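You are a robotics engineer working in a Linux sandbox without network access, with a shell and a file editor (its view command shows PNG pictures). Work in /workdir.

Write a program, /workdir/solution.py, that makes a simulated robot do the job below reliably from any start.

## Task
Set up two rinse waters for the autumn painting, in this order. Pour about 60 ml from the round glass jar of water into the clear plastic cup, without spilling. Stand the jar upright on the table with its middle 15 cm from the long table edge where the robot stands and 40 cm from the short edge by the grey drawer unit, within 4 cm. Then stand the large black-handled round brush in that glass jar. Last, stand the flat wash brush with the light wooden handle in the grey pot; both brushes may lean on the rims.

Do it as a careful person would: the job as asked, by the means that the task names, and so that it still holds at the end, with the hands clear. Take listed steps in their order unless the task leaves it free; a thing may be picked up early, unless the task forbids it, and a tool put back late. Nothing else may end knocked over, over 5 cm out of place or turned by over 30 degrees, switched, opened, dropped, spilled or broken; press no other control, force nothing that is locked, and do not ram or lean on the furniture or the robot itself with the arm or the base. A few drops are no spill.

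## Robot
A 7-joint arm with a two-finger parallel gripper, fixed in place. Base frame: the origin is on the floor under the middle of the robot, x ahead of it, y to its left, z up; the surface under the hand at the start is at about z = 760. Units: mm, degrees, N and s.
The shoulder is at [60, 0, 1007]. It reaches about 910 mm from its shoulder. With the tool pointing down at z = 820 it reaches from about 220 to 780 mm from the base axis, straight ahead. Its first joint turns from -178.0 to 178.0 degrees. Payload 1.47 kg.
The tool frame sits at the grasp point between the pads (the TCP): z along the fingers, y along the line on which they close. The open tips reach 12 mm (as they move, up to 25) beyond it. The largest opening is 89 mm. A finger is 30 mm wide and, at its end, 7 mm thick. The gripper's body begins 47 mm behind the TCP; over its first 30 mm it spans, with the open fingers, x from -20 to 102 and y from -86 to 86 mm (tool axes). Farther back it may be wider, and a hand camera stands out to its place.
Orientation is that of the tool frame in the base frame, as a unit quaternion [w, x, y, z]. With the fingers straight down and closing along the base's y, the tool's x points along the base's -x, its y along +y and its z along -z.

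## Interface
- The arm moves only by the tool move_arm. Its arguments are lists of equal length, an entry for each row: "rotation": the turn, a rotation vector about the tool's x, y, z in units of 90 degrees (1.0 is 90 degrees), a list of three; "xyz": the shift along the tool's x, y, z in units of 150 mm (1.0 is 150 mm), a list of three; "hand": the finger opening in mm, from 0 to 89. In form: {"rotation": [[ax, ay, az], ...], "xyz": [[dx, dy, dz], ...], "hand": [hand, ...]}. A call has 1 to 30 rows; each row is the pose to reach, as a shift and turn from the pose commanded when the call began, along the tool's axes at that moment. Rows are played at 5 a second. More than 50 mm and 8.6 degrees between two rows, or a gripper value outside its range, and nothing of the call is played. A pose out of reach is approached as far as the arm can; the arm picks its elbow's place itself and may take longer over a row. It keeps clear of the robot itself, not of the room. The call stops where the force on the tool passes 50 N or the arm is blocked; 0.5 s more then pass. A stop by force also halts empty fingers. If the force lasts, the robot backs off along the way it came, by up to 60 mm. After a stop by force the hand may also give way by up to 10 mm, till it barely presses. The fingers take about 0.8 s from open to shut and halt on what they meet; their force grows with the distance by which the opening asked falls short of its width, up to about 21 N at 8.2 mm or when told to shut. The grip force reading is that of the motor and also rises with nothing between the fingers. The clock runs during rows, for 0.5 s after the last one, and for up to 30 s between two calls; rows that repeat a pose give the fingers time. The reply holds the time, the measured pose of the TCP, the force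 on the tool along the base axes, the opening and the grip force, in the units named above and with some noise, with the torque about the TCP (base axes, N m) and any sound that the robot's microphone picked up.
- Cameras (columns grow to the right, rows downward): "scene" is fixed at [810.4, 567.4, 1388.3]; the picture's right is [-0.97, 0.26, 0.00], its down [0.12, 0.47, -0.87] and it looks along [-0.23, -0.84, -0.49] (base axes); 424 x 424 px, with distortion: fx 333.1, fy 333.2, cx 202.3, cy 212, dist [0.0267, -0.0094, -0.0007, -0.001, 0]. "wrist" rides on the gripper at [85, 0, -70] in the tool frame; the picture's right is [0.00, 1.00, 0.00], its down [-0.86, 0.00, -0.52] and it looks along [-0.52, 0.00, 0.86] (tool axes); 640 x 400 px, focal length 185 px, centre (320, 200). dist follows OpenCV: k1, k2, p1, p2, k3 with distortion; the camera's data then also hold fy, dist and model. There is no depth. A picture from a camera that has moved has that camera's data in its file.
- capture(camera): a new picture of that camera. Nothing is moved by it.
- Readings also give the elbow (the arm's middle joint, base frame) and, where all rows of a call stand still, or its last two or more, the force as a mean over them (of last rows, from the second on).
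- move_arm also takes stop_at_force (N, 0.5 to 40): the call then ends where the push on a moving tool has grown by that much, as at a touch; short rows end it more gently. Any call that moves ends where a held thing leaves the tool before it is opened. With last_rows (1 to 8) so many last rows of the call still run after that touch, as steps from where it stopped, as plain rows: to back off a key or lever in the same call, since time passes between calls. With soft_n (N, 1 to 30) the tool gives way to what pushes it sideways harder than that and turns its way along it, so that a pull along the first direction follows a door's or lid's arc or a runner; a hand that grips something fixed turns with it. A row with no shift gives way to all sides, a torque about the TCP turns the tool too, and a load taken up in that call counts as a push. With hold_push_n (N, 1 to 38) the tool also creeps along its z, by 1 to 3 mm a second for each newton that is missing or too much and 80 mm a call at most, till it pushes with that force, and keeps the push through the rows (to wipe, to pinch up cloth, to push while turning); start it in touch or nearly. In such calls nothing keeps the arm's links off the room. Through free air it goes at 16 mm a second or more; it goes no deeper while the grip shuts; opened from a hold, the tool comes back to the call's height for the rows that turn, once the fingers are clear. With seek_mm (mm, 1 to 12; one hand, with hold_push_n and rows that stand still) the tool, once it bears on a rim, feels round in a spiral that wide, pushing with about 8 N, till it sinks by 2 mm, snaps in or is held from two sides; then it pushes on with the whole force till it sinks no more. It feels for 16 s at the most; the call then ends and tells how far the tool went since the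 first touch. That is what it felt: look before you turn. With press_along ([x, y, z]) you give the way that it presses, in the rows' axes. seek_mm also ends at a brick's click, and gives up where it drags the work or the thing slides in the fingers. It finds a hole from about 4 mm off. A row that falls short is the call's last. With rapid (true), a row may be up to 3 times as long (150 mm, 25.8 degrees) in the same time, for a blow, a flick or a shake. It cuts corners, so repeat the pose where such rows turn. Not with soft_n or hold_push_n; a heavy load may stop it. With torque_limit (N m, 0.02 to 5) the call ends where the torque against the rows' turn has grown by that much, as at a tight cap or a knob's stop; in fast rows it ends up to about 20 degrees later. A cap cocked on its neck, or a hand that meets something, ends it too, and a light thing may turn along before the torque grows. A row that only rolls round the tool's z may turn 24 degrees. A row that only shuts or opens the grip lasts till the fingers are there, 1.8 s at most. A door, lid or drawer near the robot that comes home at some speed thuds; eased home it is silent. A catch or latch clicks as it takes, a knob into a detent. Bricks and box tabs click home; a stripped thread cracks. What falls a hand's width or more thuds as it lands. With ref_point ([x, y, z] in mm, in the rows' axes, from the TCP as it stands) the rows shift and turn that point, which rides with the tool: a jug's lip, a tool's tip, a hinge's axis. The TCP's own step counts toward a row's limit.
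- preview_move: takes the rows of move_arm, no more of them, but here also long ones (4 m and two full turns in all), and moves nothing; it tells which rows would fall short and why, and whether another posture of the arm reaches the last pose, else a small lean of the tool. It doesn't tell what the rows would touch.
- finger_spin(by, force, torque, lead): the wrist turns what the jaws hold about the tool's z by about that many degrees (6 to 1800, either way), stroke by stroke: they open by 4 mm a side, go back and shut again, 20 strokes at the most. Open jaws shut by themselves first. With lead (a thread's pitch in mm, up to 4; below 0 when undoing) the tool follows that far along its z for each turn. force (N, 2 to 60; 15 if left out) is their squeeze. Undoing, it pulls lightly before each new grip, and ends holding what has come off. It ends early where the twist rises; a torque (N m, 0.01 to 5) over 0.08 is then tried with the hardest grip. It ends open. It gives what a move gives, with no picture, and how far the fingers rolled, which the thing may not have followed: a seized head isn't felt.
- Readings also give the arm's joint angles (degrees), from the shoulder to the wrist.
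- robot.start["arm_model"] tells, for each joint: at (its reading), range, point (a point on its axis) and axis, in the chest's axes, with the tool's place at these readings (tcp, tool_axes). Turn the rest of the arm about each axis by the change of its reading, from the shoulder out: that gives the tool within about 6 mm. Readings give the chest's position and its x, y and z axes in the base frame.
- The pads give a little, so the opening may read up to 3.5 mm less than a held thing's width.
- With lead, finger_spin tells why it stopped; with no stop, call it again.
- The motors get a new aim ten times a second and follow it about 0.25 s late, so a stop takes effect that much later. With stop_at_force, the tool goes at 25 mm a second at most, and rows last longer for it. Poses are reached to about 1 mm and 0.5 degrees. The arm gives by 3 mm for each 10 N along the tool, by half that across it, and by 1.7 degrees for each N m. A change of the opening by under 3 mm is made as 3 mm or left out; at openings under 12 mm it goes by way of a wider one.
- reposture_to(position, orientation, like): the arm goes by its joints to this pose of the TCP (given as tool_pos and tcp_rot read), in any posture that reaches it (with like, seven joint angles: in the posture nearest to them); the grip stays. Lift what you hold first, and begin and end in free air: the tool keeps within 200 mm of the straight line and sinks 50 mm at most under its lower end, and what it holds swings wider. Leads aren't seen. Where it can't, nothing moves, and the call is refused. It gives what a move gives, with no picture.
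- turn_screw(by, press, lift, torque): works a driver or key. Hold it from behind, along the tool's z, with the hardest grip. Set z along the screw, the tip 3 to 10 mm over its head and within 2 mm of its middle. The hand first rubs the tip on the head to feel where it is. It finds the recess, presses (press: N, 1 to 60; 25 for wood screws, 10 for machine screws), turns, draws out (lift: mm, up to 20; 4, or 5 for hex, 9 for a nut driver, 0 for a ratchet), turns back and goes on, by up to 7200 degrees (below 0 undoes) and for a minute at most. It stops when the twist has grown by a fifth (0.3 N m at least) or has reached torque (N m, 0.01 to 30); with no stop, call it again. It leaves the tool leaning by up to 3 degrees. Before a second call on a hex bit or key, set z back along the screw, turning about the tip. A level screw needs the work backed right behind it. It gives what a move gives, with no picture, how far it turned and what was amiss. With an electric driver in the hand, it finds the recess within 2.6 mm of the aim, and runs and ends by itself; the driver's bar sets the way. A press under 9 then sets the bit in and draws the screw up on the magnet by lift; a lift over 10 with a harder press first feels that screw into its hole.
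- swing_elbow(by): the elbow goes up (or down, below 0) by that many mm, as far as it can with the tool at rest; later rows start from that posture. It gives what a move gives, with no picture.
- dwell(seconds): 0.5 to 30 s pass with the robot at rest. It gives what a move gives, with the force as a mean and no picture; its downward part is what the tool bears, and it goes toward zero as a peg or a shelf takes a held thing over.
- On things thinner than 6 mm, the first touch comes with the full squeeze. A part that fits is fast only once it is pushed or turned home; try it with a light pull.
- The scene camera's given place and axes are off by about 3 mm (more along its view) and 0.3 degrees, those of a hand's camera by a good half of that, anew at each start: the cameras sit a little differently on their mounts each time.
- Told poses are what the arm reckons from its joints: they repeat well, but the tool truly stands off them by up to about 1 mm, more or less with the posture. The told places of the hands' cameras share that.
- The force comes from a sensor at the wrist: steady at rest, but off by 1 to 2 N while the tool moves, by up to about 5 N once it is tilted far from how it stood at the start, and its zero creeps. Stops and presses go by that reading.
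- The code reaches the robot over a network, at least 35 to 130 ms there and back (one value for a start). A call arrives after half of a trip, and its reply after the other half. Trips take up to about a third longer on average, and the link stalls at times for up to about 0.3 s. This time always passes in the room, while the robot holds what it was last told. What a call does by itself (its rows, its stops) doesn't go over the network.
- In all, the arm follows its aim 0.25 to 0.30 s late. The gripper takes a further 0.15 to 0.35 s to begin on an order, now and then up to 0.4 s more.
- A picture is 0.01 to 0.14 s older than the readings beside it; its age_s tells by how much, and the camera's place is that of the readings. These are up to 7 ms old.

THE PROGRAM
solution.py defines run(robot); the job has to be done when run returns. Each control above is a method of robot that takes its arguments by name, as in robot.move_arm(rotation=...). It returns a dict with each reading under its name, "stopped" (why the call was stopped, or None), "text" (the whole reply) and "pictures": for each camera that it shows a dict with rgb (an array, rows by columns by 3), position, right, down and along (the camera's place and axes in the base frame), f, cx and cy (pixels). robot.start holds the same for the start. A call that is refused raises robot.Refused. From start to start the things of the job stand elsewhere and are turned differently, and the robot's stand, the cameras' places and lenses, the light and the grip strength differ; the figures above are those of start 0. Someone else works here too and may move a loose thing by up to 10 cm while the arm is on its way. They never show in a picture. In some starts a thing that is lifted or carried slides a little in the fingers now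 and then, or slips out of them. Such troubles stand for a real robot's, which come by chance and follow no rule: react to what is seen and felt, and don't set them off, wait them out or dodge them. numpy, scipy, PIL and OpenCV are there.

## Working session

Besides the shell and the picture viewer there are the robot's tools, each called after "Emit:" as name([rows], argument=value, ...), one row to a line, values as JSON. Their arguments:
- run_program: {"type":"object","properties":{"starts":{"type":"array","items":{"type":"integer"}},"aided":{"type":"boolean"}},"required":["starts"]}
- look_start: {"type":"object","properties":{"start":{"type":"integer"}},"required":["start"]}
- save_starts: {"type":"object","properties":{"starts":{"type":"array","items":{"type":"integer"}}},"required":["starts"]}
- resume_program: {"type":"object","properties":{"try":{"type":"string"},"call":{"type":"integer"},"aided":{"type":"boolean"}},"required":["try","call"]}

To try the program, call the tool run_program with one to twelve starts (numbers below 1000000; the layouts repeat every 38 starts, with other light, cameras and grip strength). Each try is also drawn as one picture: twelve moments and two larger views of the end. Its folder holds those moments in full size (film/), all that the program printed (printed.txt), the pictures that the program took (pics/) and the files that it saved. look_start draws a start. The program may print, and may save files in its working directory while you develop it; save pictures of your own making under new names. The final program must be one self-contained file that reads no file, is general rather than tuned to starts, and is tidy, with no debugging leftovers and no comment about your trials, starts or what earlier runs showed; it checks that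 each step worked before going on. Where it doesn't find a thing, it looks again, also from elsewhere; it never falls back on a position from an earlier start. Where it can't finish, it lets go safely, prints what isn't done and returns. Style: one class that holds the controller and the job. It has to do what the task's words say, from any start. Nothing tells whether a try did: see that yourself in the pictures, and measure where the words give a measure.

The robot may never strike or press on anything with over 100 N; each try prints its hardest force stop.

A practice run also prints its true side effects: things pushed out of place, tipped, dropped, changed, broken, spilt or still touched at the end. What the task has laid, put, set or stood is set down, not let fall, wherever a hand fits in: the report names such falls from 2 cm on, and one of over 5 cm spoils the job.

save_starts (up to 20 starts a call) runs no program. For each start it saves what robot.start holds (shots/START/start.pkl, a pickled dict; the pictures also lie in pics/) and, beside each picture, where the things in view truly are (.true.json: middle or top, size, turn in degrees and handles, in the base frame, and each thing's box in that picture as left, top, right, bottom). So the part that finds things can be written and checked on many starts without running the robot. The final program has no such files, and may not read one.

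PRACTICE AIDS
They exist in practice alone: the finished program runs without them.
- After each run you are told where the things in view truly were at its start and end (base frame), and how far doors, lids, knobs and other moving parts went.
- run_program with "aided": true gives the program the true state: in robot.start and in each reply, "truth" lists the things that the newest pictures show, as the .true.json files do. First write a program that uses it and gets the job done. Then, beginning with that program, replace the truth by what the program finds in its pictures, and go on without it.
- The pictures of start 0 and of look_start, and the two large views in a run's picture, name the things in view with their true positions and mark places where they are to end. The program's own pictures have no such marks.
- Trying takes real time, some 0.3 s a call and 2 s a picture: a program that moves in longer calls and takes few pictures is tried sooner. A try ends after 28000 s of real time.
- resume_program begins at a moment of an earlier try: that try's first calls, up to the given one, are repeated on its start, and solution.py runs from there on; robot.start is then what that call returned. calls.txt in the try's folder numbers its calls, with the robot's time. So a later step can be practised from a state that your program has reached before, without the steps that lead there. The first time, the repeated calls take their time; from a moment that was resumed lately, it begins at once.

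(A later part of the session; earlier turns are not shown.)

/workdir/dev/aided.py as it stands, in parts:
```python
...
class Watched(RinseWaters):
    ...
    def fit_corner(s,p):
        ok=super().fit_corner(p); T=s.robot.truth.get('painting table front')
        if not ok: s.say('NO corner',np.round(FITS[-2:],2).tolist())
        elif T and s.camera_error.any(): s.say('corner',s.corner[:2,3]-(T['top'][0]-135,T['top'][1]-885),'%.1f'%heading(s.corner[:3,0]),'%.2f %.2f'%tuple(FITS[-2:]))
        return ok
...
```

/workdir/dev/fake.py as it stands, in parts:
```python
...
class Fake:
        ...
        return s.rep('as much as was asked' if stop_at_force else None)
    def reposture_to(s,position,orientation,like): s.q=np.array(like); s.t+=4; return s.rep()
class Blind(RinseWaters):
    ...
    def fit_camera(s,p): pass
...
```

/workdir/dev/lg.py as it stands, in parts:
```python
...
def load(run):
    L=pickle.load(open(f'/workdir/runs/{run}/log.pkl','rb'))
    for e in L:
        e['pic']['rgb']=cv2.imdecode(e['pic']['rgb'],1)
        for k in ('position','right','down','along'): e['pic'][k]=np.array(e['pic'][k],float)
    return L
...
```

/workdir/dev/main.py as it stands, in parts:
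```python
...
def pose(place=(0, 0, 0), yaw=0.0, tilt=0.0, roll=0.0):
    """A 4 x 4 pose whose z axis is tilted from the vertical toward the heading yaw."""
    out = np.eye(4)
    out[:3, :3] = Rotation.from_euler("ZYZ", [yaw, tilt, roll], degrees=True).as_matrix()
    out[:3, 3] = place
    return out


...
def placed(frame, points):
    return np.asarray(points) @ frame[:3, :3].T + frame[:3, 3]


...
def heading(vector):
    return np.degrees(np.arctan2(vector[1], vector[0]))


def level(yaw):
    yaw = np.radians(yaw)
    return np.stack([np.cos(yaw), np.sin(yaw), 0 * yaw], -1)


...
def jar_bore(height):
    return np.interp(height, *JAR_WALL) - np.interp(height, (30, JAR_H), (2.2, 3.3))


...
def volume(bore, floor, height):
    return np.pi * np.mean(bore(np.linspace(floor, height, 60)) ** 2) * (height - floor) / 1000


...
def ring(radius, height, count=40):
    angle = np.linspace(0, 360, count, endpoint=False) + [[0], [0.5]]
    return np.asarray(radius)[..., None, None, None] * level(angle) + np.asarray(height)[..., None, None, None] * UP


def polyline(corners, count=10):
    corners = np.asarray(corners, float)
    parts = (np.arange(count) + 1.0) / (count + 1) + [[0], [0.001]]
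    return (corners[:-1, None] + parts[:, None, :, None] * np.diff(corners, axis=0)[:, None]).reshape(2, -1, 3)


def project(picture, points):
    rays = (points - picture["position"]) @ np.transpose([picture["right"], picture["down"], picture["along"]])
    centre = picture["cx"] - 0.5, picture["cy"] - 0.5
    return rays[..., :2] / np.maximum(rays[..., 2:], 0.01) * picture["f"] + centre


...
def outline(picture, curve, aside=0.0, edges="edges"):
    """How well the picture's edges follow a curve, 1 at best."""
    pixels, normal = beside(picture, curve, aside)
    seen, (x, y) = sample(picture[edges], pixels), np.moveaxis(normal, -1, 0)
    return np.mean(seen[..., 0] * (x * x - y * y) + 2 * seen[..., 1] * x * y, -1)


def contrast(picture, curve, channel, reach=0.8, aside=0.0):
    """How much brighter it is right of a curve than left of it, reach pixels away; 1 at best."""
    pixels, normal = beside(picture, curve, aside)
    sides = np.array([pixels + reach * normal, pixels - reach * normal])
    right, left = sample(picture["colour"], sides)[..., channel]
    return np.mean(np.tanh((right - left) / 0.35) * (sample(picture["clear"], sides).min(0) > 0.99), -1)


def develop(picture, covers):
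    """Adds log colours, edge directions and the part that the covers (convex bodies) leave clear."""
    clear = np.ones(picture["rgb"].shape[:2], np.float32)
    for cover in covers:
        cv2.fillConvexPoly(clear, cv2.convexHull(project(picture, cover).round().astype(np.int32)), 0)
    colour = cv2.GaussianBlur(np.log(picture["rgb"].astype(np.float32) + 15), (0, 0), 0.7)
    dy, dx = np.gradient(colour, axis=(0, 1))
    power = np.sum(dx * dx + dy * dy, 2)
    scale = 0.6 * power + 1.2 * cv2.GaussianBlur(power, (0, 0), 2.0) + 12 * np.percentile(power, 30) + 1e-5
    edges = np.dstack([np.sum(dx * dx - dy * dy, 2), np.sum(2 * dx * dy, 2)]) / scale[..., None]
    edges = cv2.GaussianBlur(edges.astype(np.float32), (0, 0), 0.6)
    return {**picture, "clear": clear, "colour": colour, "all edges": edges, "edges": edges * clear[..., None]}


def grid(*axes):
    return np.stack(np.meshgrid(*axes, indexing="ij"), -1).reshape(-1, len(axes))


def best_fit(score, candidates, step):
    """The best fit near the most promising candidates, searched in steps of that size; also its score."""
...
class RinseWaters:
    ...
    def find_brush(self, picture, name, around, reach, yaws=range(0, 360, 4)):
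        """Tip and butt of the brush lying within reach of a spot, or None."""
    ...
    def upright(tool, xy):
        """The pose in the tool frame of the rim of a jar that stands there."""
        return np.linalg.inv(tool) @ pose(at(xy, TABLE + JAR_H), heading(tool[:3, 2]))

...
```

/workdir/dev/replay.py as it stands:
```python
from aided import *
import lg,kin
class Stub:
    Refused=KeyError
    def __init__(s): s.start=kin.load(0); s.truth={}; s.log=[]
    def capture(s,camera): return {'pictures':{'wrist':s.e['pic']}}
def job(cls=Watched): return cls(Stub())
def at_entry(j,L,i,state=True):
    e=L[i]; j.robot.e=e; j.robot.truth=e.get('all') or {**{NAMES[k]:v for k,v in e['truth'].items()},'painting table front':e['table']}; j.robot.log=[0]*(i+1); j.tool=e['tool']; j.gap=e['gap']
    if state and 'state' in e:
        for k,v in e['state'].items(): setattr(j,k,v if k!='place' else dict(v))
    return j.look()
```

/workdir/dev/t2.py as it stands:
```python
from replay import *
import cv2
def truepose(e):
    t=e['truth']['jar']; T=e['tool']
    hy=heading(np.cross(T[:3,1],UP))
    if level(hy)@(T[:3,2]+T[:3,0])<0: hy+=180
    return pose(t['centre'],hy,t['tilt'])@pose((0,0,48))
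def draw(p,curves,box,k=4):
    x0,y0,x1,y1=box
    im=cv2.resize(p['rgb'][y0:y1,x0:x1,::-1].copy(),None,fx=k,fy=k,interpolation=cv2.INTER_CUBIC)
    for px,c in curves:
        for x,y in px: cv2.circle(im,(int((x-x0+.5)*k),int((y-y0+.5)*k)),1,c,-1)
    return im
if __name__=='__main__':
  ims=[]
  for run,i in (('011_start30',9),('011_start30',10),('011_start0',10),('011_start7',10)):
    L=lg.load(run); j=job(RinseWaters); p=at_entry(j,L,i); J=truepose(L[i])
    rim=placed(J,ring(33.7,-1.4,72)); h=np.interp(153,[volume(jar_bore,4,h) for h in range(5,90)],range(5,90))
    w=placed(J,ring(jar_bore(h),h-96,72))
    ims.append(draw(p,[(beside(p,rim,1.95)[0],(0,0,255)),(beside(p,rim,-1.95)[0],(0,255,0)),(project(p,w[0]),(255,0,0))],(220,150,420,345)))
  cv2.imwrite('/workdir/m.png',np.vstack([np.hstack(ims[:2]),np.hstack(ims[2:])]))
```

View /workdir/m.png

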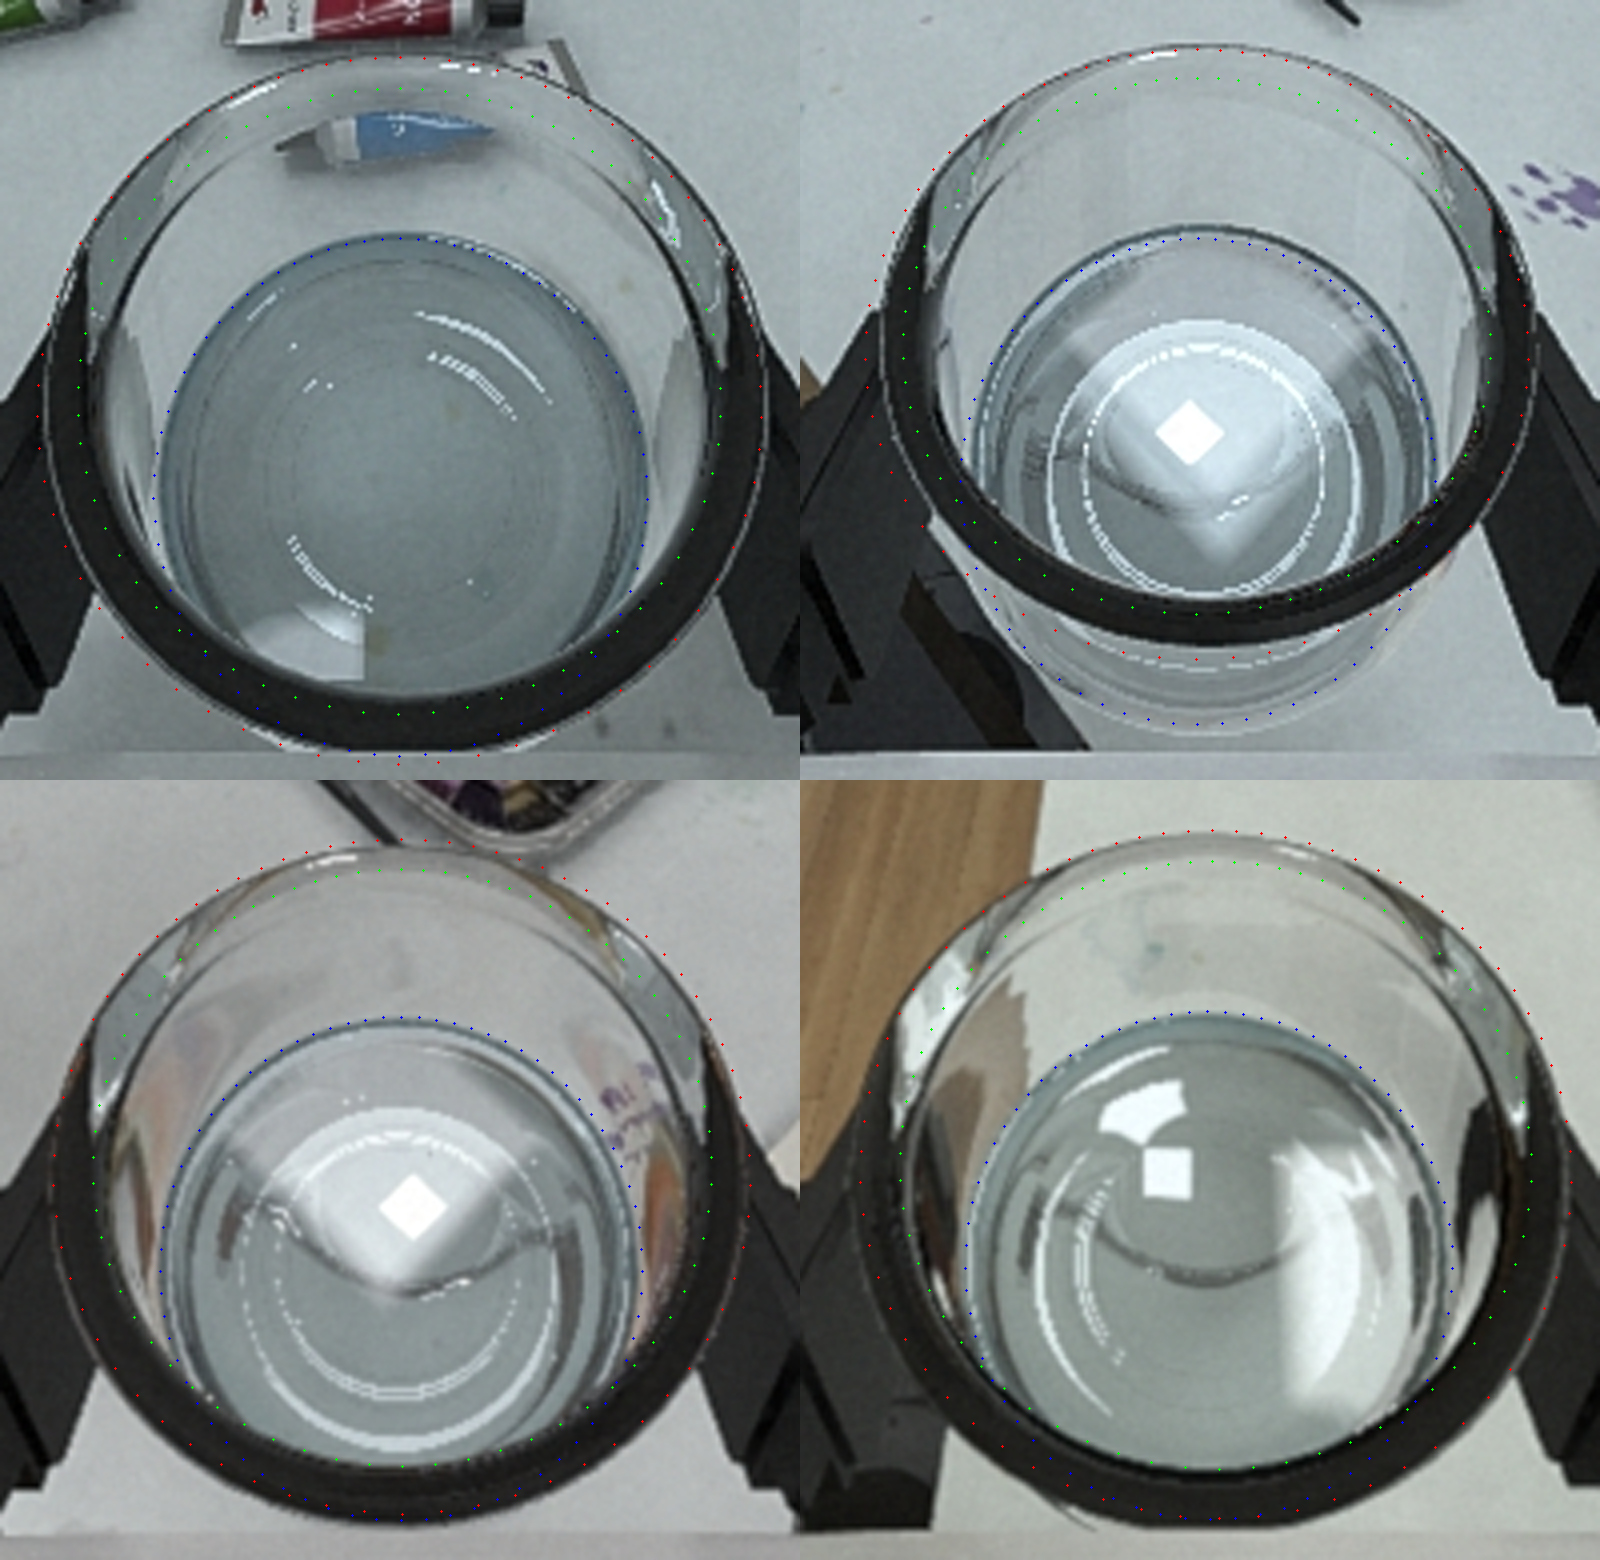

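```bash
cd /workdir/dev; pkill -f fake.py; cat > t3.py <<'EOF'
from t2 import *
import glob
def see_jar(s,picture,held,height,tilts=(0,),heights=(0,),inner=-2.4,wshare=1.0):
    jar=s.tool@held
    rim=ring(33.7,-1.4,72)
    curve,aside=np.concatenate([rim,rim[:,24:49]],1),np.repeat([1.95,inner],[72,25])
    ray=placed(np.linalg.inv(jar),picture['position']); ray/=np.linalg.norm(ray)
    axes=np.array([ray,np.cross(ray,[0,1,0]),[0,1,0]])
    def poses(changes):
        out=np.tile(np.eye(4),(len(changes),1,1))
        out[:,:3,:3]=Rotation.from_euler('y',changes[:,3:4],degrees=True).as_matrix()
        out[:,:3,3]=changes[:,:3]@axes
        return jar@out
    def rim_score(ch):
        jars=poses(ch)[:,None]
        return outline(picture,curve@np.swapaxes(jars[...,:3,:3],-1,-2)+jars[...,None,:3,3],aside,'all edges')
    yaw=heading(jar[:3,1])-90
    def water_score(ch):
        jars=poses(ch); h=height+ch[:,4]
        centre=jars[:,:3,3]+jars[:,:3,2]*(h-JAR_H)[:,None]
        arcs=ring(jar_bore(h),0,72)[:,:,np.r_[0:18,55:72]]@pose(yaw=yaw)[:3,:3].T+centre[:,None,None]
        return contrast({**picture,'clear':picture['clear']*0+1},arcs,0)
    c,fit=best_fit(lambda ch:rim_score(np.c_[ch,0*ch[:,:2]]),grid(np.arange(-16,11,1.0),np.arange(-16,16.1,0.6),(-1.5,0,1.5)),(0.5,0.3,0.4))
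    c=np.r_[c,0,0]; wf=0
    if len(tilts)>1 or len(heights)>1:
        c,f=best_fit(lambda ch:rim_score(ch)+wshare*water_score(ch),c+grid([0],[0],[0],tilts,heights),np.array((0.5,0.3,0.4,0.5*(len(tilts)>1),0.4*(len(heights)>1))))
        fit=rim_score(c[None])[0]; wf=water_score(c[None])[0]
    return np.linalg.inv(s.tool)@poses(c[None])[0],height+c[4],fit,wf
f=lambda H:(H[:3,3],'%.1f'%np.degrees(np.arctan2(H[2,2],H[0,2])))
LV=np.arange(5,90.); VV=[volume(jar_bore,4,h) for h in LV]
if __name__=='__main__':
  for run in sorted(glob.glob('/workdir/runs/01*')):
    run=run.split('/')[-1]; L=lg.load(run); j=job(RinseWaters); print(run); h0=None
    if 'state' not in L[0]:
        pics=[at_entry(j,L,i) for i in range(4)]; j.fit_camera(pics)
    for i,e in enumerate(L):
        T=e['tool']
        if 70<e['gap']<88 and 'jar' in e['truth']:
            p=at_entry(j,L,i); J=truepose(e); H=np.linalg.inv(T)@J; t=e['truth']['jar']['tilt']
            if h0 is None:
                held=j.upright(T,np.array(e['truth']['jar']['centre'][:2])) if t==0 else H
                S,h0,a,b=see_jar(j,p,held,40,heights=np.arange(-28,30,.5)); held=S; poured=False
                print(i,'grip true',*f(H),'seen',*f(S),'h %.1f V %.0f'%(h0,volume(jar_bore,4,h0)),'%.2f %.2f'%(a,b),t)
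            elif t<15:
                h=np.interp(volume(jar_bore,4,h0)-((100 if run=='011_start30' else 60) if poured else 0),VV,LV)
                S,_,a,b=see_jar(j,p,held,h,tilts=np.arange(-15,15.1,.5)); held=S
                print(i,'   up true',*f(H),'seen',*f(S),'%.2f %.2f'%(a,b),poured)
            else:
                S,_,a,b=see_jar(j,p,held,h0); poured=True
                print(i,' tilt true',*f(H),'seen',*f(S),'%.2f'%a)
EOF
python3 t3.py
```

```text
010_start0
9 grip true [26.5 -1.3 -7.2] -20.3 seen [-13.2  -0.5   2.5] -20.3 h 44.2 V 193 0.40 0.12 0
10    up true [26.7  0.2 -6.8] -20.0 seen [-19.7   0.3  11.3] -8.0 0.40 0.03 False
11  tilt true [27.  -0.1 -6.9] -20.0 seen [-21.3   0.1  13.1] -8.0 0.37
12  tilt true [26.5  0.1 -7.4] -20.1 seen [-22.3   0.3  13.8] -8.0 0.39
13  tilt true [22.9  0.2 -8.2] -25.0 seen [-19.4  -0.3   9.5] -8.0 0.36
14  tilt true [23.   0.2 -8.1] -25.0 seen [-12.5   2.4   6.4] -8.0 0.37
15    up true [22.3 -0.5  1.4] -15.4 seen [-28.2  -1.4  15.3] -19.0 0.42 0.09 True
010_start10
9 grip true [36.  -0.1 -9.5] -28.2 seen [-1.9 -0.2  6.7] -28.2 h 40.0 V 171 0.51 0.11 0
10    up true [35.5  0.4 -9.5] -27.8 seen [-1.8 -1.8  7.4] -31.7 0.50 0.07 False
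11  tilt true [34.   0.3 -9.2] -28.2 seen [-14.3  -2.4  16.7] -31.7 0.40
12  tilt true [33.9  0.2 -9.3] -28.0 seen [-7.5 -1.5  6.2] -31.7 0.42
13  tilt true [34.8  0.5 -8.7] -27.8 seen [ 1.5 -0.9  2.7] -31.7 0.37
14  tilt true [33.9  0.7 -9.5] -28.2 seen [-0.9 -1.4  3.5] -31.7 0.42
15    up true [34.6  0.  -9.2] -27.8 seen [-14.8  -0.1  13.4] -36.8 0.43 0.16 True
010_start2
9 grip true [35.3 -0.7 -7.8] -28.1 seen [-1.2 -0.5  5.3] -28.1 h 30.3 V 120 0.41 0.05 0
10    up true [33.9  0.1 -7.5] -28.3 seen [-3.6  0.3 11.4] -26.3 0.40 0.06 False
11  tilt true [34.4 -0.3 -7.5] -27.9 seen [-6.2 -2.  14.9] -26.3 0.38
12  tilt true [33.4 -0.2 -7.7] -28.0 seen [-14.9   1.1  19.6] -26.3 0.38
13  tilt true [33.9 -0.3 -7.4] -28.0 seen [2.2 0.3 4.1] -26.3 0.36
14  tilt true [33.5 -0.2 -7.7] -28.0 seen [-0.6  0.1  4.6] -26.3 0.36
15    up true [33.7 -0.9 -7.8] -28.1 seen [-17.4  -0.6  16.8] -38.1 0.33 0.27 True
010_start21
9 grip true [36.1 -0.8 -8.2] -27.8 seen [0.  0.3 7.4] -27.8 h 30.9 V 123 0.45 0.08 0
10    up true [38.  -0.2 -8.6] -27.9 seen [1.6 0.5 9.7] -20.8 0.52 0.08 False
11  tilt true [38.4  0.4 -9.2] -28.5 seen [-4.6 -1.9 15.7] -20.8 0.43
12  tilt true [38.8 -0.2 -8.2] -27.9 seen [-5.2 -1.8 15.4] -20.8 0.41
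13  tilt true [38.7 -0.  -8.4] -27.9 seen [-4.8  1.4 15.6] -20.8 0.41
14  tilt true [38.4  0.2 -8.9] -28.5 seen [6.6 0.8 2.8] -20.8 0.38
15    up true [37.9 -0.3 -8.2] -28.1 seen [-7.5  0.7 15.9] -20.3 0.45 0.00 True
010_start30
9 grip true [36.5 -0.8 -4.7] -28.2 seen [-0.9  0.3 11.1] -28.2 h 43.4 V 189 0.42 0.05 0
10    up true [36.8  0.1  5.8] -22.2 seen [-4.2  0.4 11.9] -29.2 0.44 0.09 False
11  tilt true [36.4  0.7  4.3] -22.6 seen [ 3.7  0.4 26. ] -29.2 0.33
12  tilt true [36.9  0.2  4.4] -23.0 seen [ 5.9  0.2 25.4] -29.2 0.35
13  tilt true [36.8  0.9  4.5] -22.4 seen [-8.4  1.6 31.4] -29.2 0.30
14  tilt true [37.1 -0.1  5.3] -22.9 seen [-8.3  2.  35.7] -29.2 0.36
15    up true [36.3 -0.4  4.6] -23.1 seen [-18.4  -0.2  20. ] -23.7 0.39 0.08 True
010_start34
9 grip true [35.7 -1.3 -8.8] -28.1 seen [-1.5 -0.3  8.2] -28.1 h 38.9 V 165 0.48 0.07 0
10    up true [35.6 -0.6  0.5] -24.8 seen [-0.8  0.8  8.3] -30.9 0.41 0.02 False
11  tilt true [35.9 -0.6  0.8] -24.8 seen [ 5.2 -0.1 18.3] -30.9 0.43
12  tilt true [35.  -0.1  0.4] -25.2 seen [ 7.1  0.2 17.1] -30.9 0.36
13  tilt true [35.8 -0.2  0.6] -25.0 seen [-0.2 -1.6 21.4] -30.9 0.35
14  tilt true [35.6 -0.1 -0.1] -25.0 seen [-5.2 -0.  30.1] -30.9 0.31
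15    up true [35.6 -0.1  0.4] -25.1 seen [-16.1   0.5  17.5] -34.9 0.45 0.16 True
011_start0
9 grip true [ 36.3  -0.  -12.9] -28.0 seen [ 35.5   0.4 -12.8] -28.0 h 37.2 V 156 0.64 0.52 0
10    up true [ 35.9   0.4 -11.9] -28.0 seen [ 35.   -0.2 -12.3] -28.6 0.58 0.62 False
11  tilt true [ 36.3   0.4 -12.6] -28.0 seen [ 34.9  -0.1 -11.5] -28.6 0.62
12  tilt true [ 35.1   0.1 -13.1] -28.1 seen [ 34.4  -0.6 -11.6] -28.6 0.62
13  tilt true [ 36.1   0.6 -13.4] -28.0 seen [ 34.6  -0.1 -12.1] -28.6 0.60
14    up true [ 35.8   0.2 -12.5] -27.8 seen [ 35.1   0.4 -12.7] -28.8 0.61 0.59 True
011_start30
9 grip true [ 35.8  -0.3 -13.1] -28.1 seen [ 36.5   0.3 -12.8] -28.1 h 37.7 V 159 0.60 0.65 0
10    up true [35.3  0.3 -5.2] -24.8 seen [35.3  1.5 -4.1] -26.1 0.63 0.80 False
11  tilt true [36.1  0.5 -4.7] -25.3 seen [36.1  1.9 -5. ] -26.1 0.58
12  tilt true [36.2  0.6 -5.4] -25.1 seen [36.2  1.9 -5.1] -26.1 0.57
13  tilt true [35.2  0.4 -2.1] -25.1 seen [35.9  1.8 -2.8] -26.1 0.54
14    up true [34.4  0.1  5.1] -25.0 seen [34.2  0.6  5.3] -27.9 0.53 0.61 True
011_start7
9 grip true [ 35.5   0.3 -13.5] -28.1 seen [ 33.8   0.5 -12.3] -28.1 h 39.0 V 166 0.57 0.53 0
10    up true [ 34.6   0.2 -13.2] -28.1 seen [ 34.9  -0.7 -13.7] -26.6 0.54 0.52 False
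11  tilt true [ 35.2  -0.  -12.6] -28.1 seen [ 35.   -0.3 -13.4] -26.6 0.60
12  tilt true [ 35.4   0.4 -13.4] -28.0 seen [ 35.   -0.3 -13.4] -26.6 0.60
13  tilt true [ 35.3   1.1 -13.1] -28.3 seen [ 34.6  -0.3 -13.5] -26.6 0.59
14    up true [ 35.   -0.2 -12.3] -28.0 seen [ 34.8   0.1 -13.3] -28.1 0.63 0.71 True
```

```bash
cd /workdir/dev; python3 - <<'EOF'
from t3 import *
L=lg.load('010_start10'); j=job(RinseWaters)
print([(i,e['cam'],e['gap']) for i,e in enumerate(L[:12])]); print(L[0].keys())
pics=[at_entry(j,L,i) for i in range(4)]; j.fit_camera(pics); print(j.camera_error,FITS[-1])
e=L[9]; print(j.upright(e['tool'],np.array(e['truth']['jar']['centre'][:2])))
EOF
```

```text
[(0, 'wrist', 88.8), (1, 'wrist', 88.8), (2, 'wrist', 88.8), (3, 'wrist', 88.8), (4, 'wrist', 88.8), (5, 'wrist', 88.8), (6, 'wrist', 88.8), (7, 'wrist', 88.8), (8, 'wrist', 88.8), (9, 'wrist', 84.3), (10, 'wrist', 84.3), (11, 'wrist', 84.3)]
dict_keys(['n', 'cam', 'tag', 'pic', 'tool', 'gap', 'hand', 'reply', 'truth', 'all', 'fresh', 'table'])
[1.6 0.8 1.5] 0.5734616301496972
[[ 0.5 -0.   0.9  5.1]
 [-0.  -1.  -0.   0. ]
 [ 0.9 -0.  -0.5  7. ]
 [ 0.   0.   0.   1. ]]
```

```bash
cd /workdir/dev; sed -i "s/ if t==0 else H/ if e['truth']['jar']['centre'][2]<810 else H/" t3.py; python3 t3.py | grep -v tilt
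```

```text
010_start0
9 grip true [26.5 -1.3 -7.2] -20.3 seen [27.5 -0.6 -8.6] -20.3 h 37.2 V 157 0.62 0.52 0
10    up true [26.7  0.2 -6.8] -20.0 seen [26.3 -0.8 -7.8] -21.9 0.59 0.59 False
15    up true [22.3 -0.5  1.4] -15.4 seen [20.3 -0.7 -7.4] -26.2 0.60 0.54 True
010_start10
9 grip true [36.  -0.1 -9.5] -28.2 seen [36.3 -0.7 -9.8] -28.2 h 36.6 V 153 0.61 0.56 0
10    up true [35.5  0.4 -9.5] -27.8 seen [36.6 -1.9 -8.7] -29.0 0.65 0.66 False
15    up true [34.6  0.  -9.2] -27.8 seen [36.  -1.4 -8.3] -28.9 0.66 0.63 True
010_start2
9 grip true [35.3 -0.7 -7.8] -28.1 seen [34.1 -0.5 -7.4] -28.1 h 39.4 V 168 0.60 0.57 0
10    up true [33.9  0.1 -7.5] -28.3 seen [33.6  0.2 -6.5] -27.9 0.56 0.62 False
15    up true [33.7 -0.9 -7.8] -28.1 seen [35.   0.4 -7. ] -26.8 0.57 0.53 True
010_start21
9 grip true [36.1 -0.8 -8.2] -27.8 seen [39.   0.4 -9.7] -27.8 h 36.8 V 154 0.62 0.56 0
10    up true [38.  -0.2 -8.6] -27.9 seen [39.5  0.7 -8. ] -27.7 0.66 0.68 False
15    up true [37.9 -0.3 -8.2] -28.1 seen [39.6  0.7 -7.9] -28.4 0.67 0.64 True
010_start30
9 grip true [36.5 -0.8 -4.7] -28.2 seen [37.6  0.2 -5.5] -28.2 h 36.5 V 153 0.60 0.46 0
10    up true [36.8  0.1  5.8] -22.2 seen [34.8 -0.1  3.1] -24.7 0.49 0.70 False
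15    up true [36.3 -0.4  4.6] -23.1 seen [33.9 -0.5  3.7] -21.7 0.35 0.52 True
010_start34
9 grip true [35.7 -1.3 -8.8] -28.1 seen [37.4 -0.5 -8.8] -28.1 h 36.3 V 152 0.62 0.63 0
10    up true [35.6 -0.6  0.5] -24.8 seen [36.2 -0.3  0.4] -26.6 0.59 0.70 False
15    up true [35.6 -0.1  0.4] -25.1 seen [36.5  0.2 -0.2] -24.7 0.56 0.62 True
011_start0
9 grip true [ 36.3  -0.  -12.9] -28.0 seen [ 35.5   0.4 -12.8] -28.0 h 37.2 V 156 0.64 0.52 0
10    up true [ 35.9   0.4 -11.9] -28.0 seen [ 35.   -0.2 -12.3] -28.6 0.58 0.62 False
14    up true [ 35.8   0.2 -12.5] -27.8 seen [ 35.1   0.4 -12.7] -28.8 0.61 0.59 True
011_start30
9 grip true [ 35.8  -0.3 -13.1] -28.1 seen [ 36.5   0.3 -12.8] -28.1 h 37.7 V 159 0.60 0.65 0
10    up true [35.3  0.3 -5.2] -24.8 seen [35.3  1.5 -4.1] -26.1 0.63 0.80 False
14    up true [34.4  0.1  5.1] -25.0 seen [34.2  0.6  5.3] -27.9 0.53 0.61 True
011_start7
9 grip true [ 35.5   0.3 -13.5] -28.1 seen [ 33.8   0.5 -12.3] -28.1 h 39.0 V 166 0.57 0.53 0
10    up true [ 34.6   0.2 -13.2] -28.1 seen [ 34.9  -0.7 -13.7] -26.6 0.54 0.52 False
14    up true [ 35.   -0.2 -12.3] -28.0 seen [ 34.8   0.1 -13.3] -28.1 0.63 0.71 True
```

```bash
cd /workdir/dev; python3 - <<'EOF'
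import pickle,numpy as np
from main import *
np.set_printoptions(precision=1,suppress=True)
for run,rng in (('011_start30',[(57,67),(83,92),(131,141)]),('011_start0',[(55,66)]),('011_start7',[(54,65)])):
    C=pickle.load(open(f'/workdir/runs/{run}/calls.pkl','rb')); print(run)
    for n,tag,r in C:
        if any(a<=n<=b for a,b in rng):
            w,x,y,z=r['tcp_rot']; R=Rotation.from_quat([x,y,z,w]).as_matrix()
            print('  ',n,tag[1],r['tool_pos'],np.round(R[:,2]*57.3)[:2],r['finger_gap'],r['grasp_force'],r['contact_force'],(r['stopped'] or '')[:30])
EOF
cd ..; python3 dev/lg.py 011_start30 2 1.2 17 18 23 24
```

```text
011_start30
   57 follow [503.9, 60.9, 820.1] [8. 9.] 20.4 0.2 [0.3, -0.3, 0.4] 
   59 follow [506.2, 65.8, 801.1] [8. 9.] 20.4 0.1 [0.4, -0.6, 0.0] 
   60 feel [508.1, 66.9, 796.5] [8. 9.] 20.4 0.1 [0.3, -0.1, 0.6] stopped in row 4: the force on
   61 follow [508.2, 66.6, 797.5] [8. 9.] 20.4 0.1 [0.4, -0.3, 0.0] 
   62 grip [508.2, 66.7, 797.5] [8. 9.] 15.3 0.0 [0.6, -0.3, 0.0] 
   63 feel [508.7, 68.3, 789.1] [8. 9.] 15.3 0.0 [0.1, -0.2, 0.3] stopped in row 5: the force on
   64 follow [508.7, 67.8, 789.2] [8. 9.] 15.6 0.0 [0.3, -0.5, 0.2] 
   65 grip [511.8, 67.2, 794.7] [9. 9.] 0.0 19.8 [0.5, -0.2, 0.5] stopped in row 1: the held thi
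   66 grip [511.4, 67.2, 794.4] [9. 9.] 19.7 0.0 [-0.9, -0.6, -0.6] 
   67 follow [502.1, 57.5, 873.8] [9. 9.] 20.1 0.0 [0.5, -0.2, 0.2] 
   83 follow [514.0, 68.2, 818.4] [14.  2.] 20.4 0.1 [0.5, -0.2, -0.1] 
   85 follow [517.0, 67.6, 802.0] [14.  3.] 20.4 0.1 [-1.5, -0.5, 3.4] 
   86 feel [516.8, 67.7, 801.2] [14.  2.] 20.4 0.0 [-1.0, -0.2, 3.1] stopped in row 2: the force on
   87 follow [517.1, 67.7, 802.0] [14.  3.] 20.4 0.0 [-0.7, -0.4, 3.0] 
   88 grip [516.9, 67.3, 801.7] [14.  2.] 15.3 0.1 [0.4, -0.3, 0.1] 
   89 feel [518.5, 67.7, 794.8] [14.  2.] 15.3 0.0 [0.2, -0.4, -0.2] stopped in row 5: the force on
   90 follow [518.5, 67.5, 795.9] [14.  2.] 15.3 0.1 [0.3, -0.5, -0.1] 
   91 follow [503.9, 64.9, 873.8] [14.  2.] 15.3 0.0 [0.6, -0.4, 0.1] 
   92 follow [502.5, 65.7, 1059.8] [15.  2.] 15.3 0.0 [0.4, -0.3, -0.1] 
   131 follow [512.9, 50.8, 819.5] [14. 19.] 20.4 0.0 [0.6, -0.5, -0.4] 
   133 follow [516.3, 55.7, 802.9] [14. 19.] 20.4 0.0 [0.7, -1.1, -0.1] 
   134 feel [519.6, 60.1, 792.9] [14. 19.] 20.4 0.1 [0.7, -0.6, -0.2] stopped in row 7: the force on
   135 follow [518.6, 59.7, 793.1] [14. 19.] 20.4 0.0 [0.4, -0.5, -0.3] 
   136 grip [518.6, 59.7, 793.1] [14. 19.] 15.3 0.0 [0.9, -0.8, -0.4] 
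   137 feel [519.2, 61.8, 791.2] [14. 19.] 15.3 0.1 [0.6, -0.6, -0.1] stopped in row 3: the force on
   138 follow [519.7, 60.8, 790.9] [14. 19.] 15.3 0.1 [0.8, -0.8, 0.1] 
   139 grip [519.9, 61.1, 791.9] [14. 19.] 8.5 27.7 [0.7, -0.6, -0.2] 
   140 follow [519.0, 61.2, 1062.3] [14. 19.] 8.5 27.8 [0.4, -1.2, -0.1] 
   141 follow [297.3, -218.9, 1102.4] [-39. -24.] 8.5 28.0 [-0.5, -0.5, 1.3] 
011_start0
   56 follow [501.2, -135.3, 818.8] [8. 9.] 20.5 0.1 [-0.3, -0.1, 0.2] 
   58 follow [503.3, -136.2, 802.1] [8. 9.] 20.5 0.1 [0.1, -0.4, 0.0] 
   59 feel [504.4, -135.0, 788.7] [8. 9.] 20.5 0.0 [-0.2, -0.3, 0.6] stopped in row 7: the force on
   60 follow [504.4, -134.7, 789.7] [8. 9.] 20.5 0.2 [0.2, -0.1, -0.1] 
   61 grip [504.4, -134.7, 789.6] [8. 9.] 15.2 0.0 [0.2, -0.1, -0.2] 
   62 feel [504.7, -135.0, 788.6] [8. 9.] 15.2 0.1 [-0.1, -0.1, 0.5] stopped in row 2: the force on
   63 follow [504.4, -134.9, 789.5] [8. 9.] 15.2 0.1 [0.1, -0.1, 0.0] 
   64 grip [504.4, -134.9, 789.5] [8. 9.] 9.2 21.1 [0.2, 0.1, -0.1] 
   65 follow [503.2, -133.9, 1059.7] [8. 9.] 9.2 20.6 [0.1, 0.0, -0.7] 
   66 follow [312.2, -420.8, 1098.6] [-40. -31.] 9.2 20.7 [0.7, 1.4, -1.5] 
011_start7
   55 follow [544.5, 215.2, 819.1] [15.  8.] 20.1 0.1 [-0.1, 0.5, 0.2] 
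   57 follow [548.7, 214.6, 802.6] [15.  8.] 20.1 0.1 [0.0, 0.4, -0.2] 
   58 feel [553.1, 216.0, 789.9] [15.  8.] 20.1 0.2 [-0.3, 0.5, 0.6] stopped in row 7: the force on
   59 follow [551.9, 216.2, 791.1] [15.  8.] 20.1 0.1 [-0.3, 0.4, -0.3] 
   60 grip [551.8, 216.0, 790.0] [15.  8.] 15.1 0.1 [0.1, 0.5, -0.2] 
   61 feel [552.8, 215.9, 789.4] [15.  8.] 15.1 0.0 [0.0, 0.3, 0.5] stopped in row 3: the force on
   62 follow [552.8, 216.0, 790.2] [15.  8.] 15.1 0.1 [-0.1, 0.5, -0.1] 
   63 grip [552.8, 215.9, 790.1] [15.  8.] 8.8 23.2 [-0.2, 0.7, -0.1] 
   64 follow [552.0, 218.0, 1060.7] [15.  8.] 8.8 22.1 [-0.2, 0.7, -0.6] 
   65 follow [366.1, -90.6, 1096.7] [-13. -49.] 8.8 22.5 [-0.1, 0.4, 0.2] 
```

View /workdir/m.png

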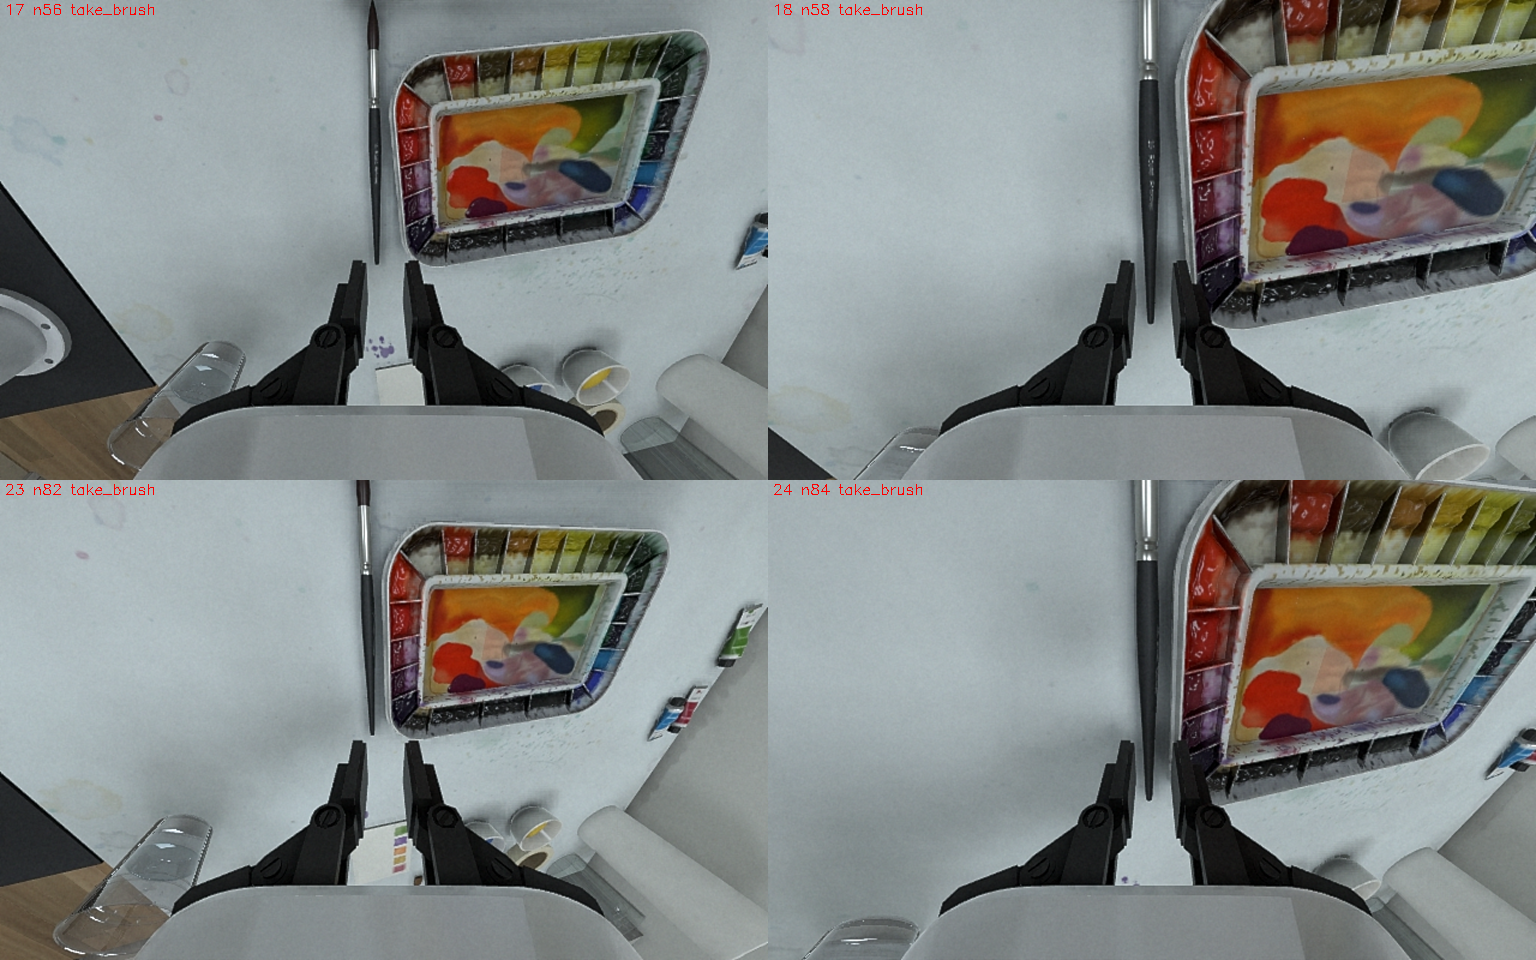

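```bash
cd /workdir/dev; cat > t4.py <<'EOF'
from t2 import *
ims=[]
for run,i in (('011_start30',18),('011_start0',18),('011_start7',18)):
    L=lg.load(run); j=job(RinseWaters); p=at_entry(j,L,i); t=L[i]['truth']['round brush']
    c=np.array(t['centre'][:2]); ends=j.find_brush(p,'round brush',c,100,t['yaw']+np.arange(-20,21,2)); print(ends,t,j.camera_error)
    s=np.linspace(0,1,40)[:,None]
    w=level(t['yaw'])*117.5
    fit=at(ends[1]+s*(ends[0]-ends[1]),TABLE+5); tru=at(c,TABLE+5)+(2*s-1)*w
    ax=placed(j.tool,np.c_[np.zeros((20,2)),np.linspace(0,60,20)])
    g=L[i]['gap']/2
    tips=placed(j.tool,np.array([(x,y,24.5) for x in np.linspace(-15,15,9) for y in(-g,g)]))
    ims.append(draw(p,[(project(p,fit),(0,255,0)),(project(p,tru),(0,0,255)),(project(p,tips),(255,255,0))],(270,20,370,300),5))
cv2.imwrite('/workdir/m.png',np.hstack(ims))
EOF
python3 t4.py
```

```text
[[536.2 241.9]
 [503.2   9.2]] {'name': 'large round brush', 'centre': [517.0, 125.0, 766.0], 'size': [235.0, 12.0, 12.0], 'yaw': 82.0, 'tilt': 0, 'foot_top_z': [760.0, 772.0]} [-1.   0.3 -0.7]
[[ 531.7   39.7]
 [ 499.4 -193.1]] {'name': 'large round brush', 'centre': [517.0, -75.0, 766.0], 'size': [235.0, 12.0, 12.0], 'yaw': 82.0, 'tilt': 0, 'foot_top_z': [760.0, 772.0]} [ 1.8  0.7 -0.2]
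[[582.2 390.4]
 [550.4 157.6]] {'name': 'large round brush', 'centre': [567.0, 275.0, 766.0], 'size': [235.0, 12.0, 12.0], 'yaw': 82.0, 'tilt': 0, 'foot_top_z': [760.0, 772.0]} [-1.  -1.7 -0.4]
```

View /workdir/m.png

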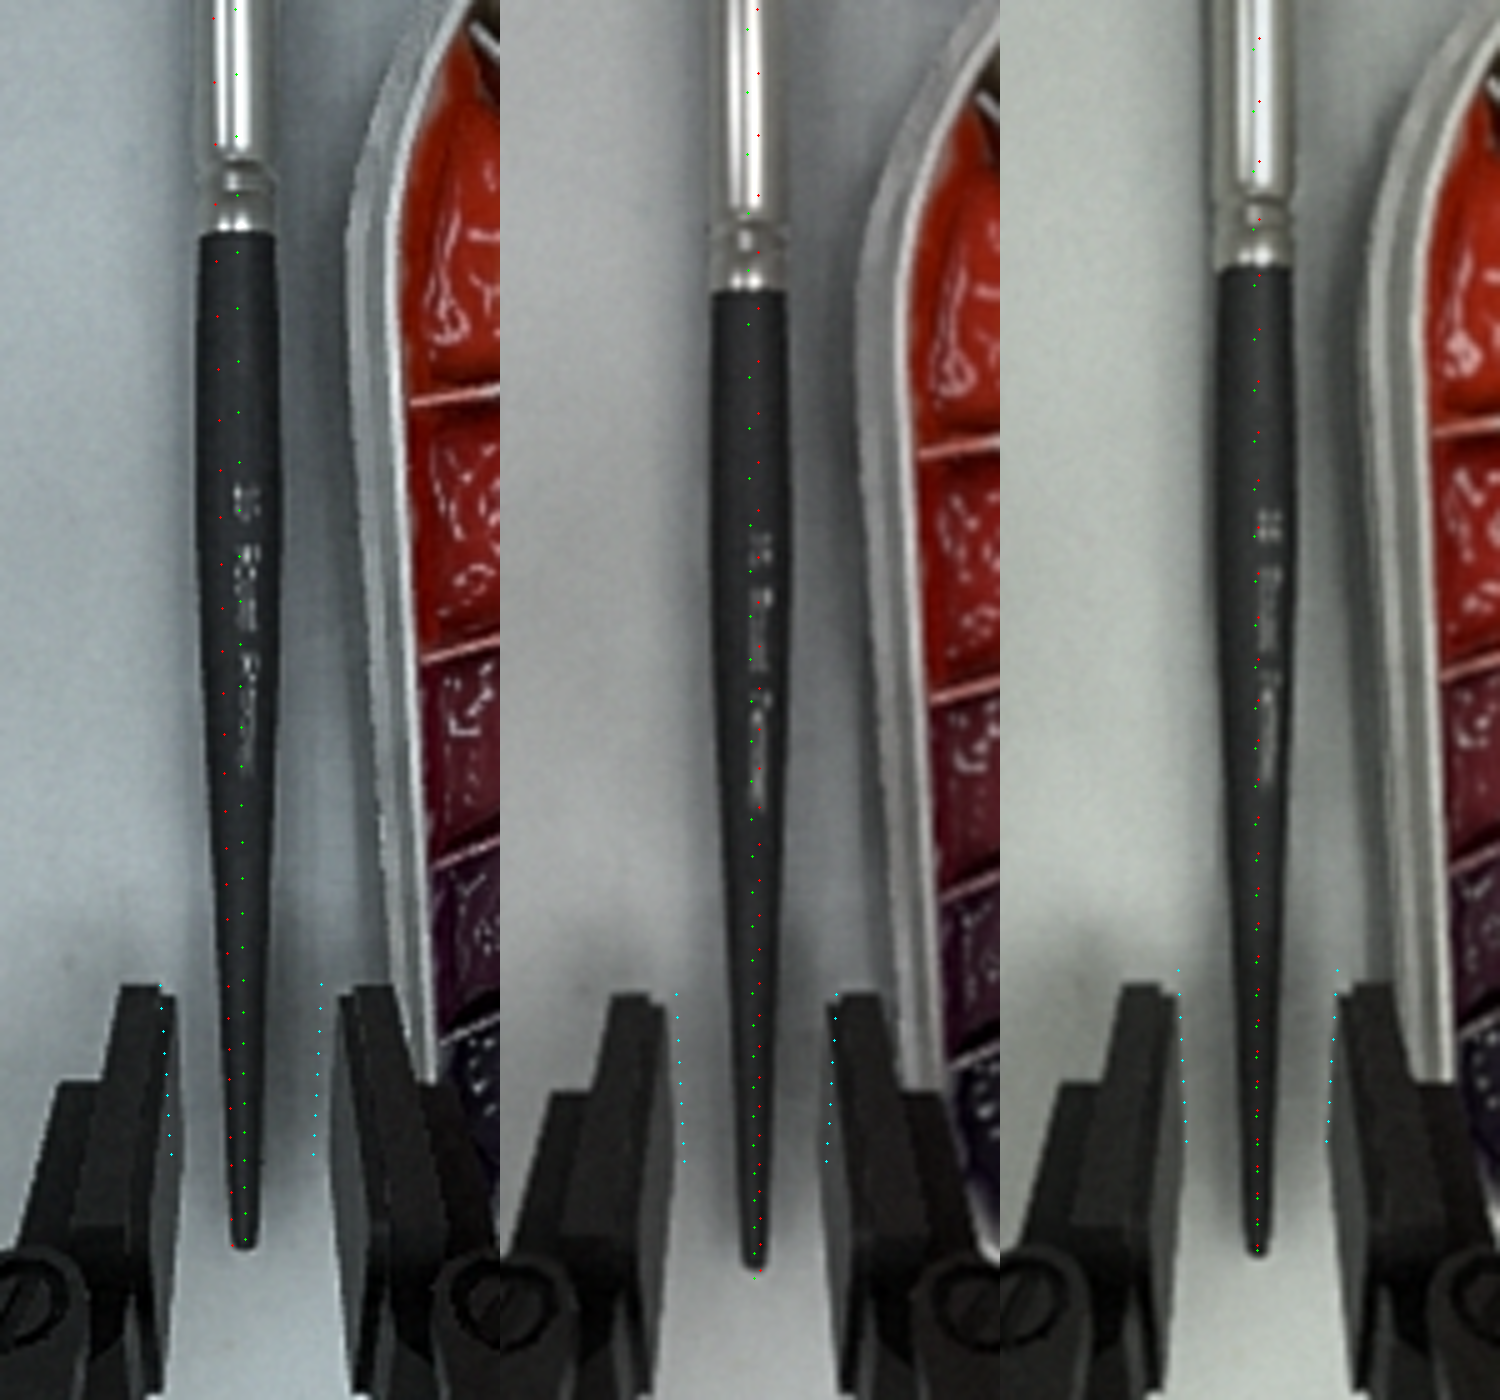

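```bash
cd /workdir/dev; cat > t4.py <<'EOF'
from t2 import *
ims=[]
curve = np.concatenate([polyline(FINGER), polyline(FINGER * (1, -1, 1))], 1)
for run,i in (('011_start30',4),('011_start0',4),('011_start7',4)):
    L=lg.load(run); j=job(RinseWaters); p=at_entry(j,L,i); print(j.camera_error,[e['gap'] for e in L[:5]],p['f'],p['cx'],p['cy'])
    c=project(p,placed(j.tool,curve[0]))
    ims.append(np.hstack([draw(p,[(c,(0,255,0))],(180,215,270,310),5),draw(p,[(c,(0,255,0))],(370,215,460,310),5)]))
cv2.imwrite('/workdir/m.png',np.vstack(ims))
EOF
python3 t4.py
```

```text
[-1.   0.3 -0.7] [88.7, 88.7, 88.7, 88.7, 88.7] 185.4 320.0 200.0
[ 1.8  0.7 -0.2] [88.8, 88.8, 88.8, 88.8, 88.8] 185.4 320.0 200.0
[-1.  -1.7 -0.4] [88.7, 88.7, 88.7, 88.7, 88.7] 185.4 320.0 200.0
```

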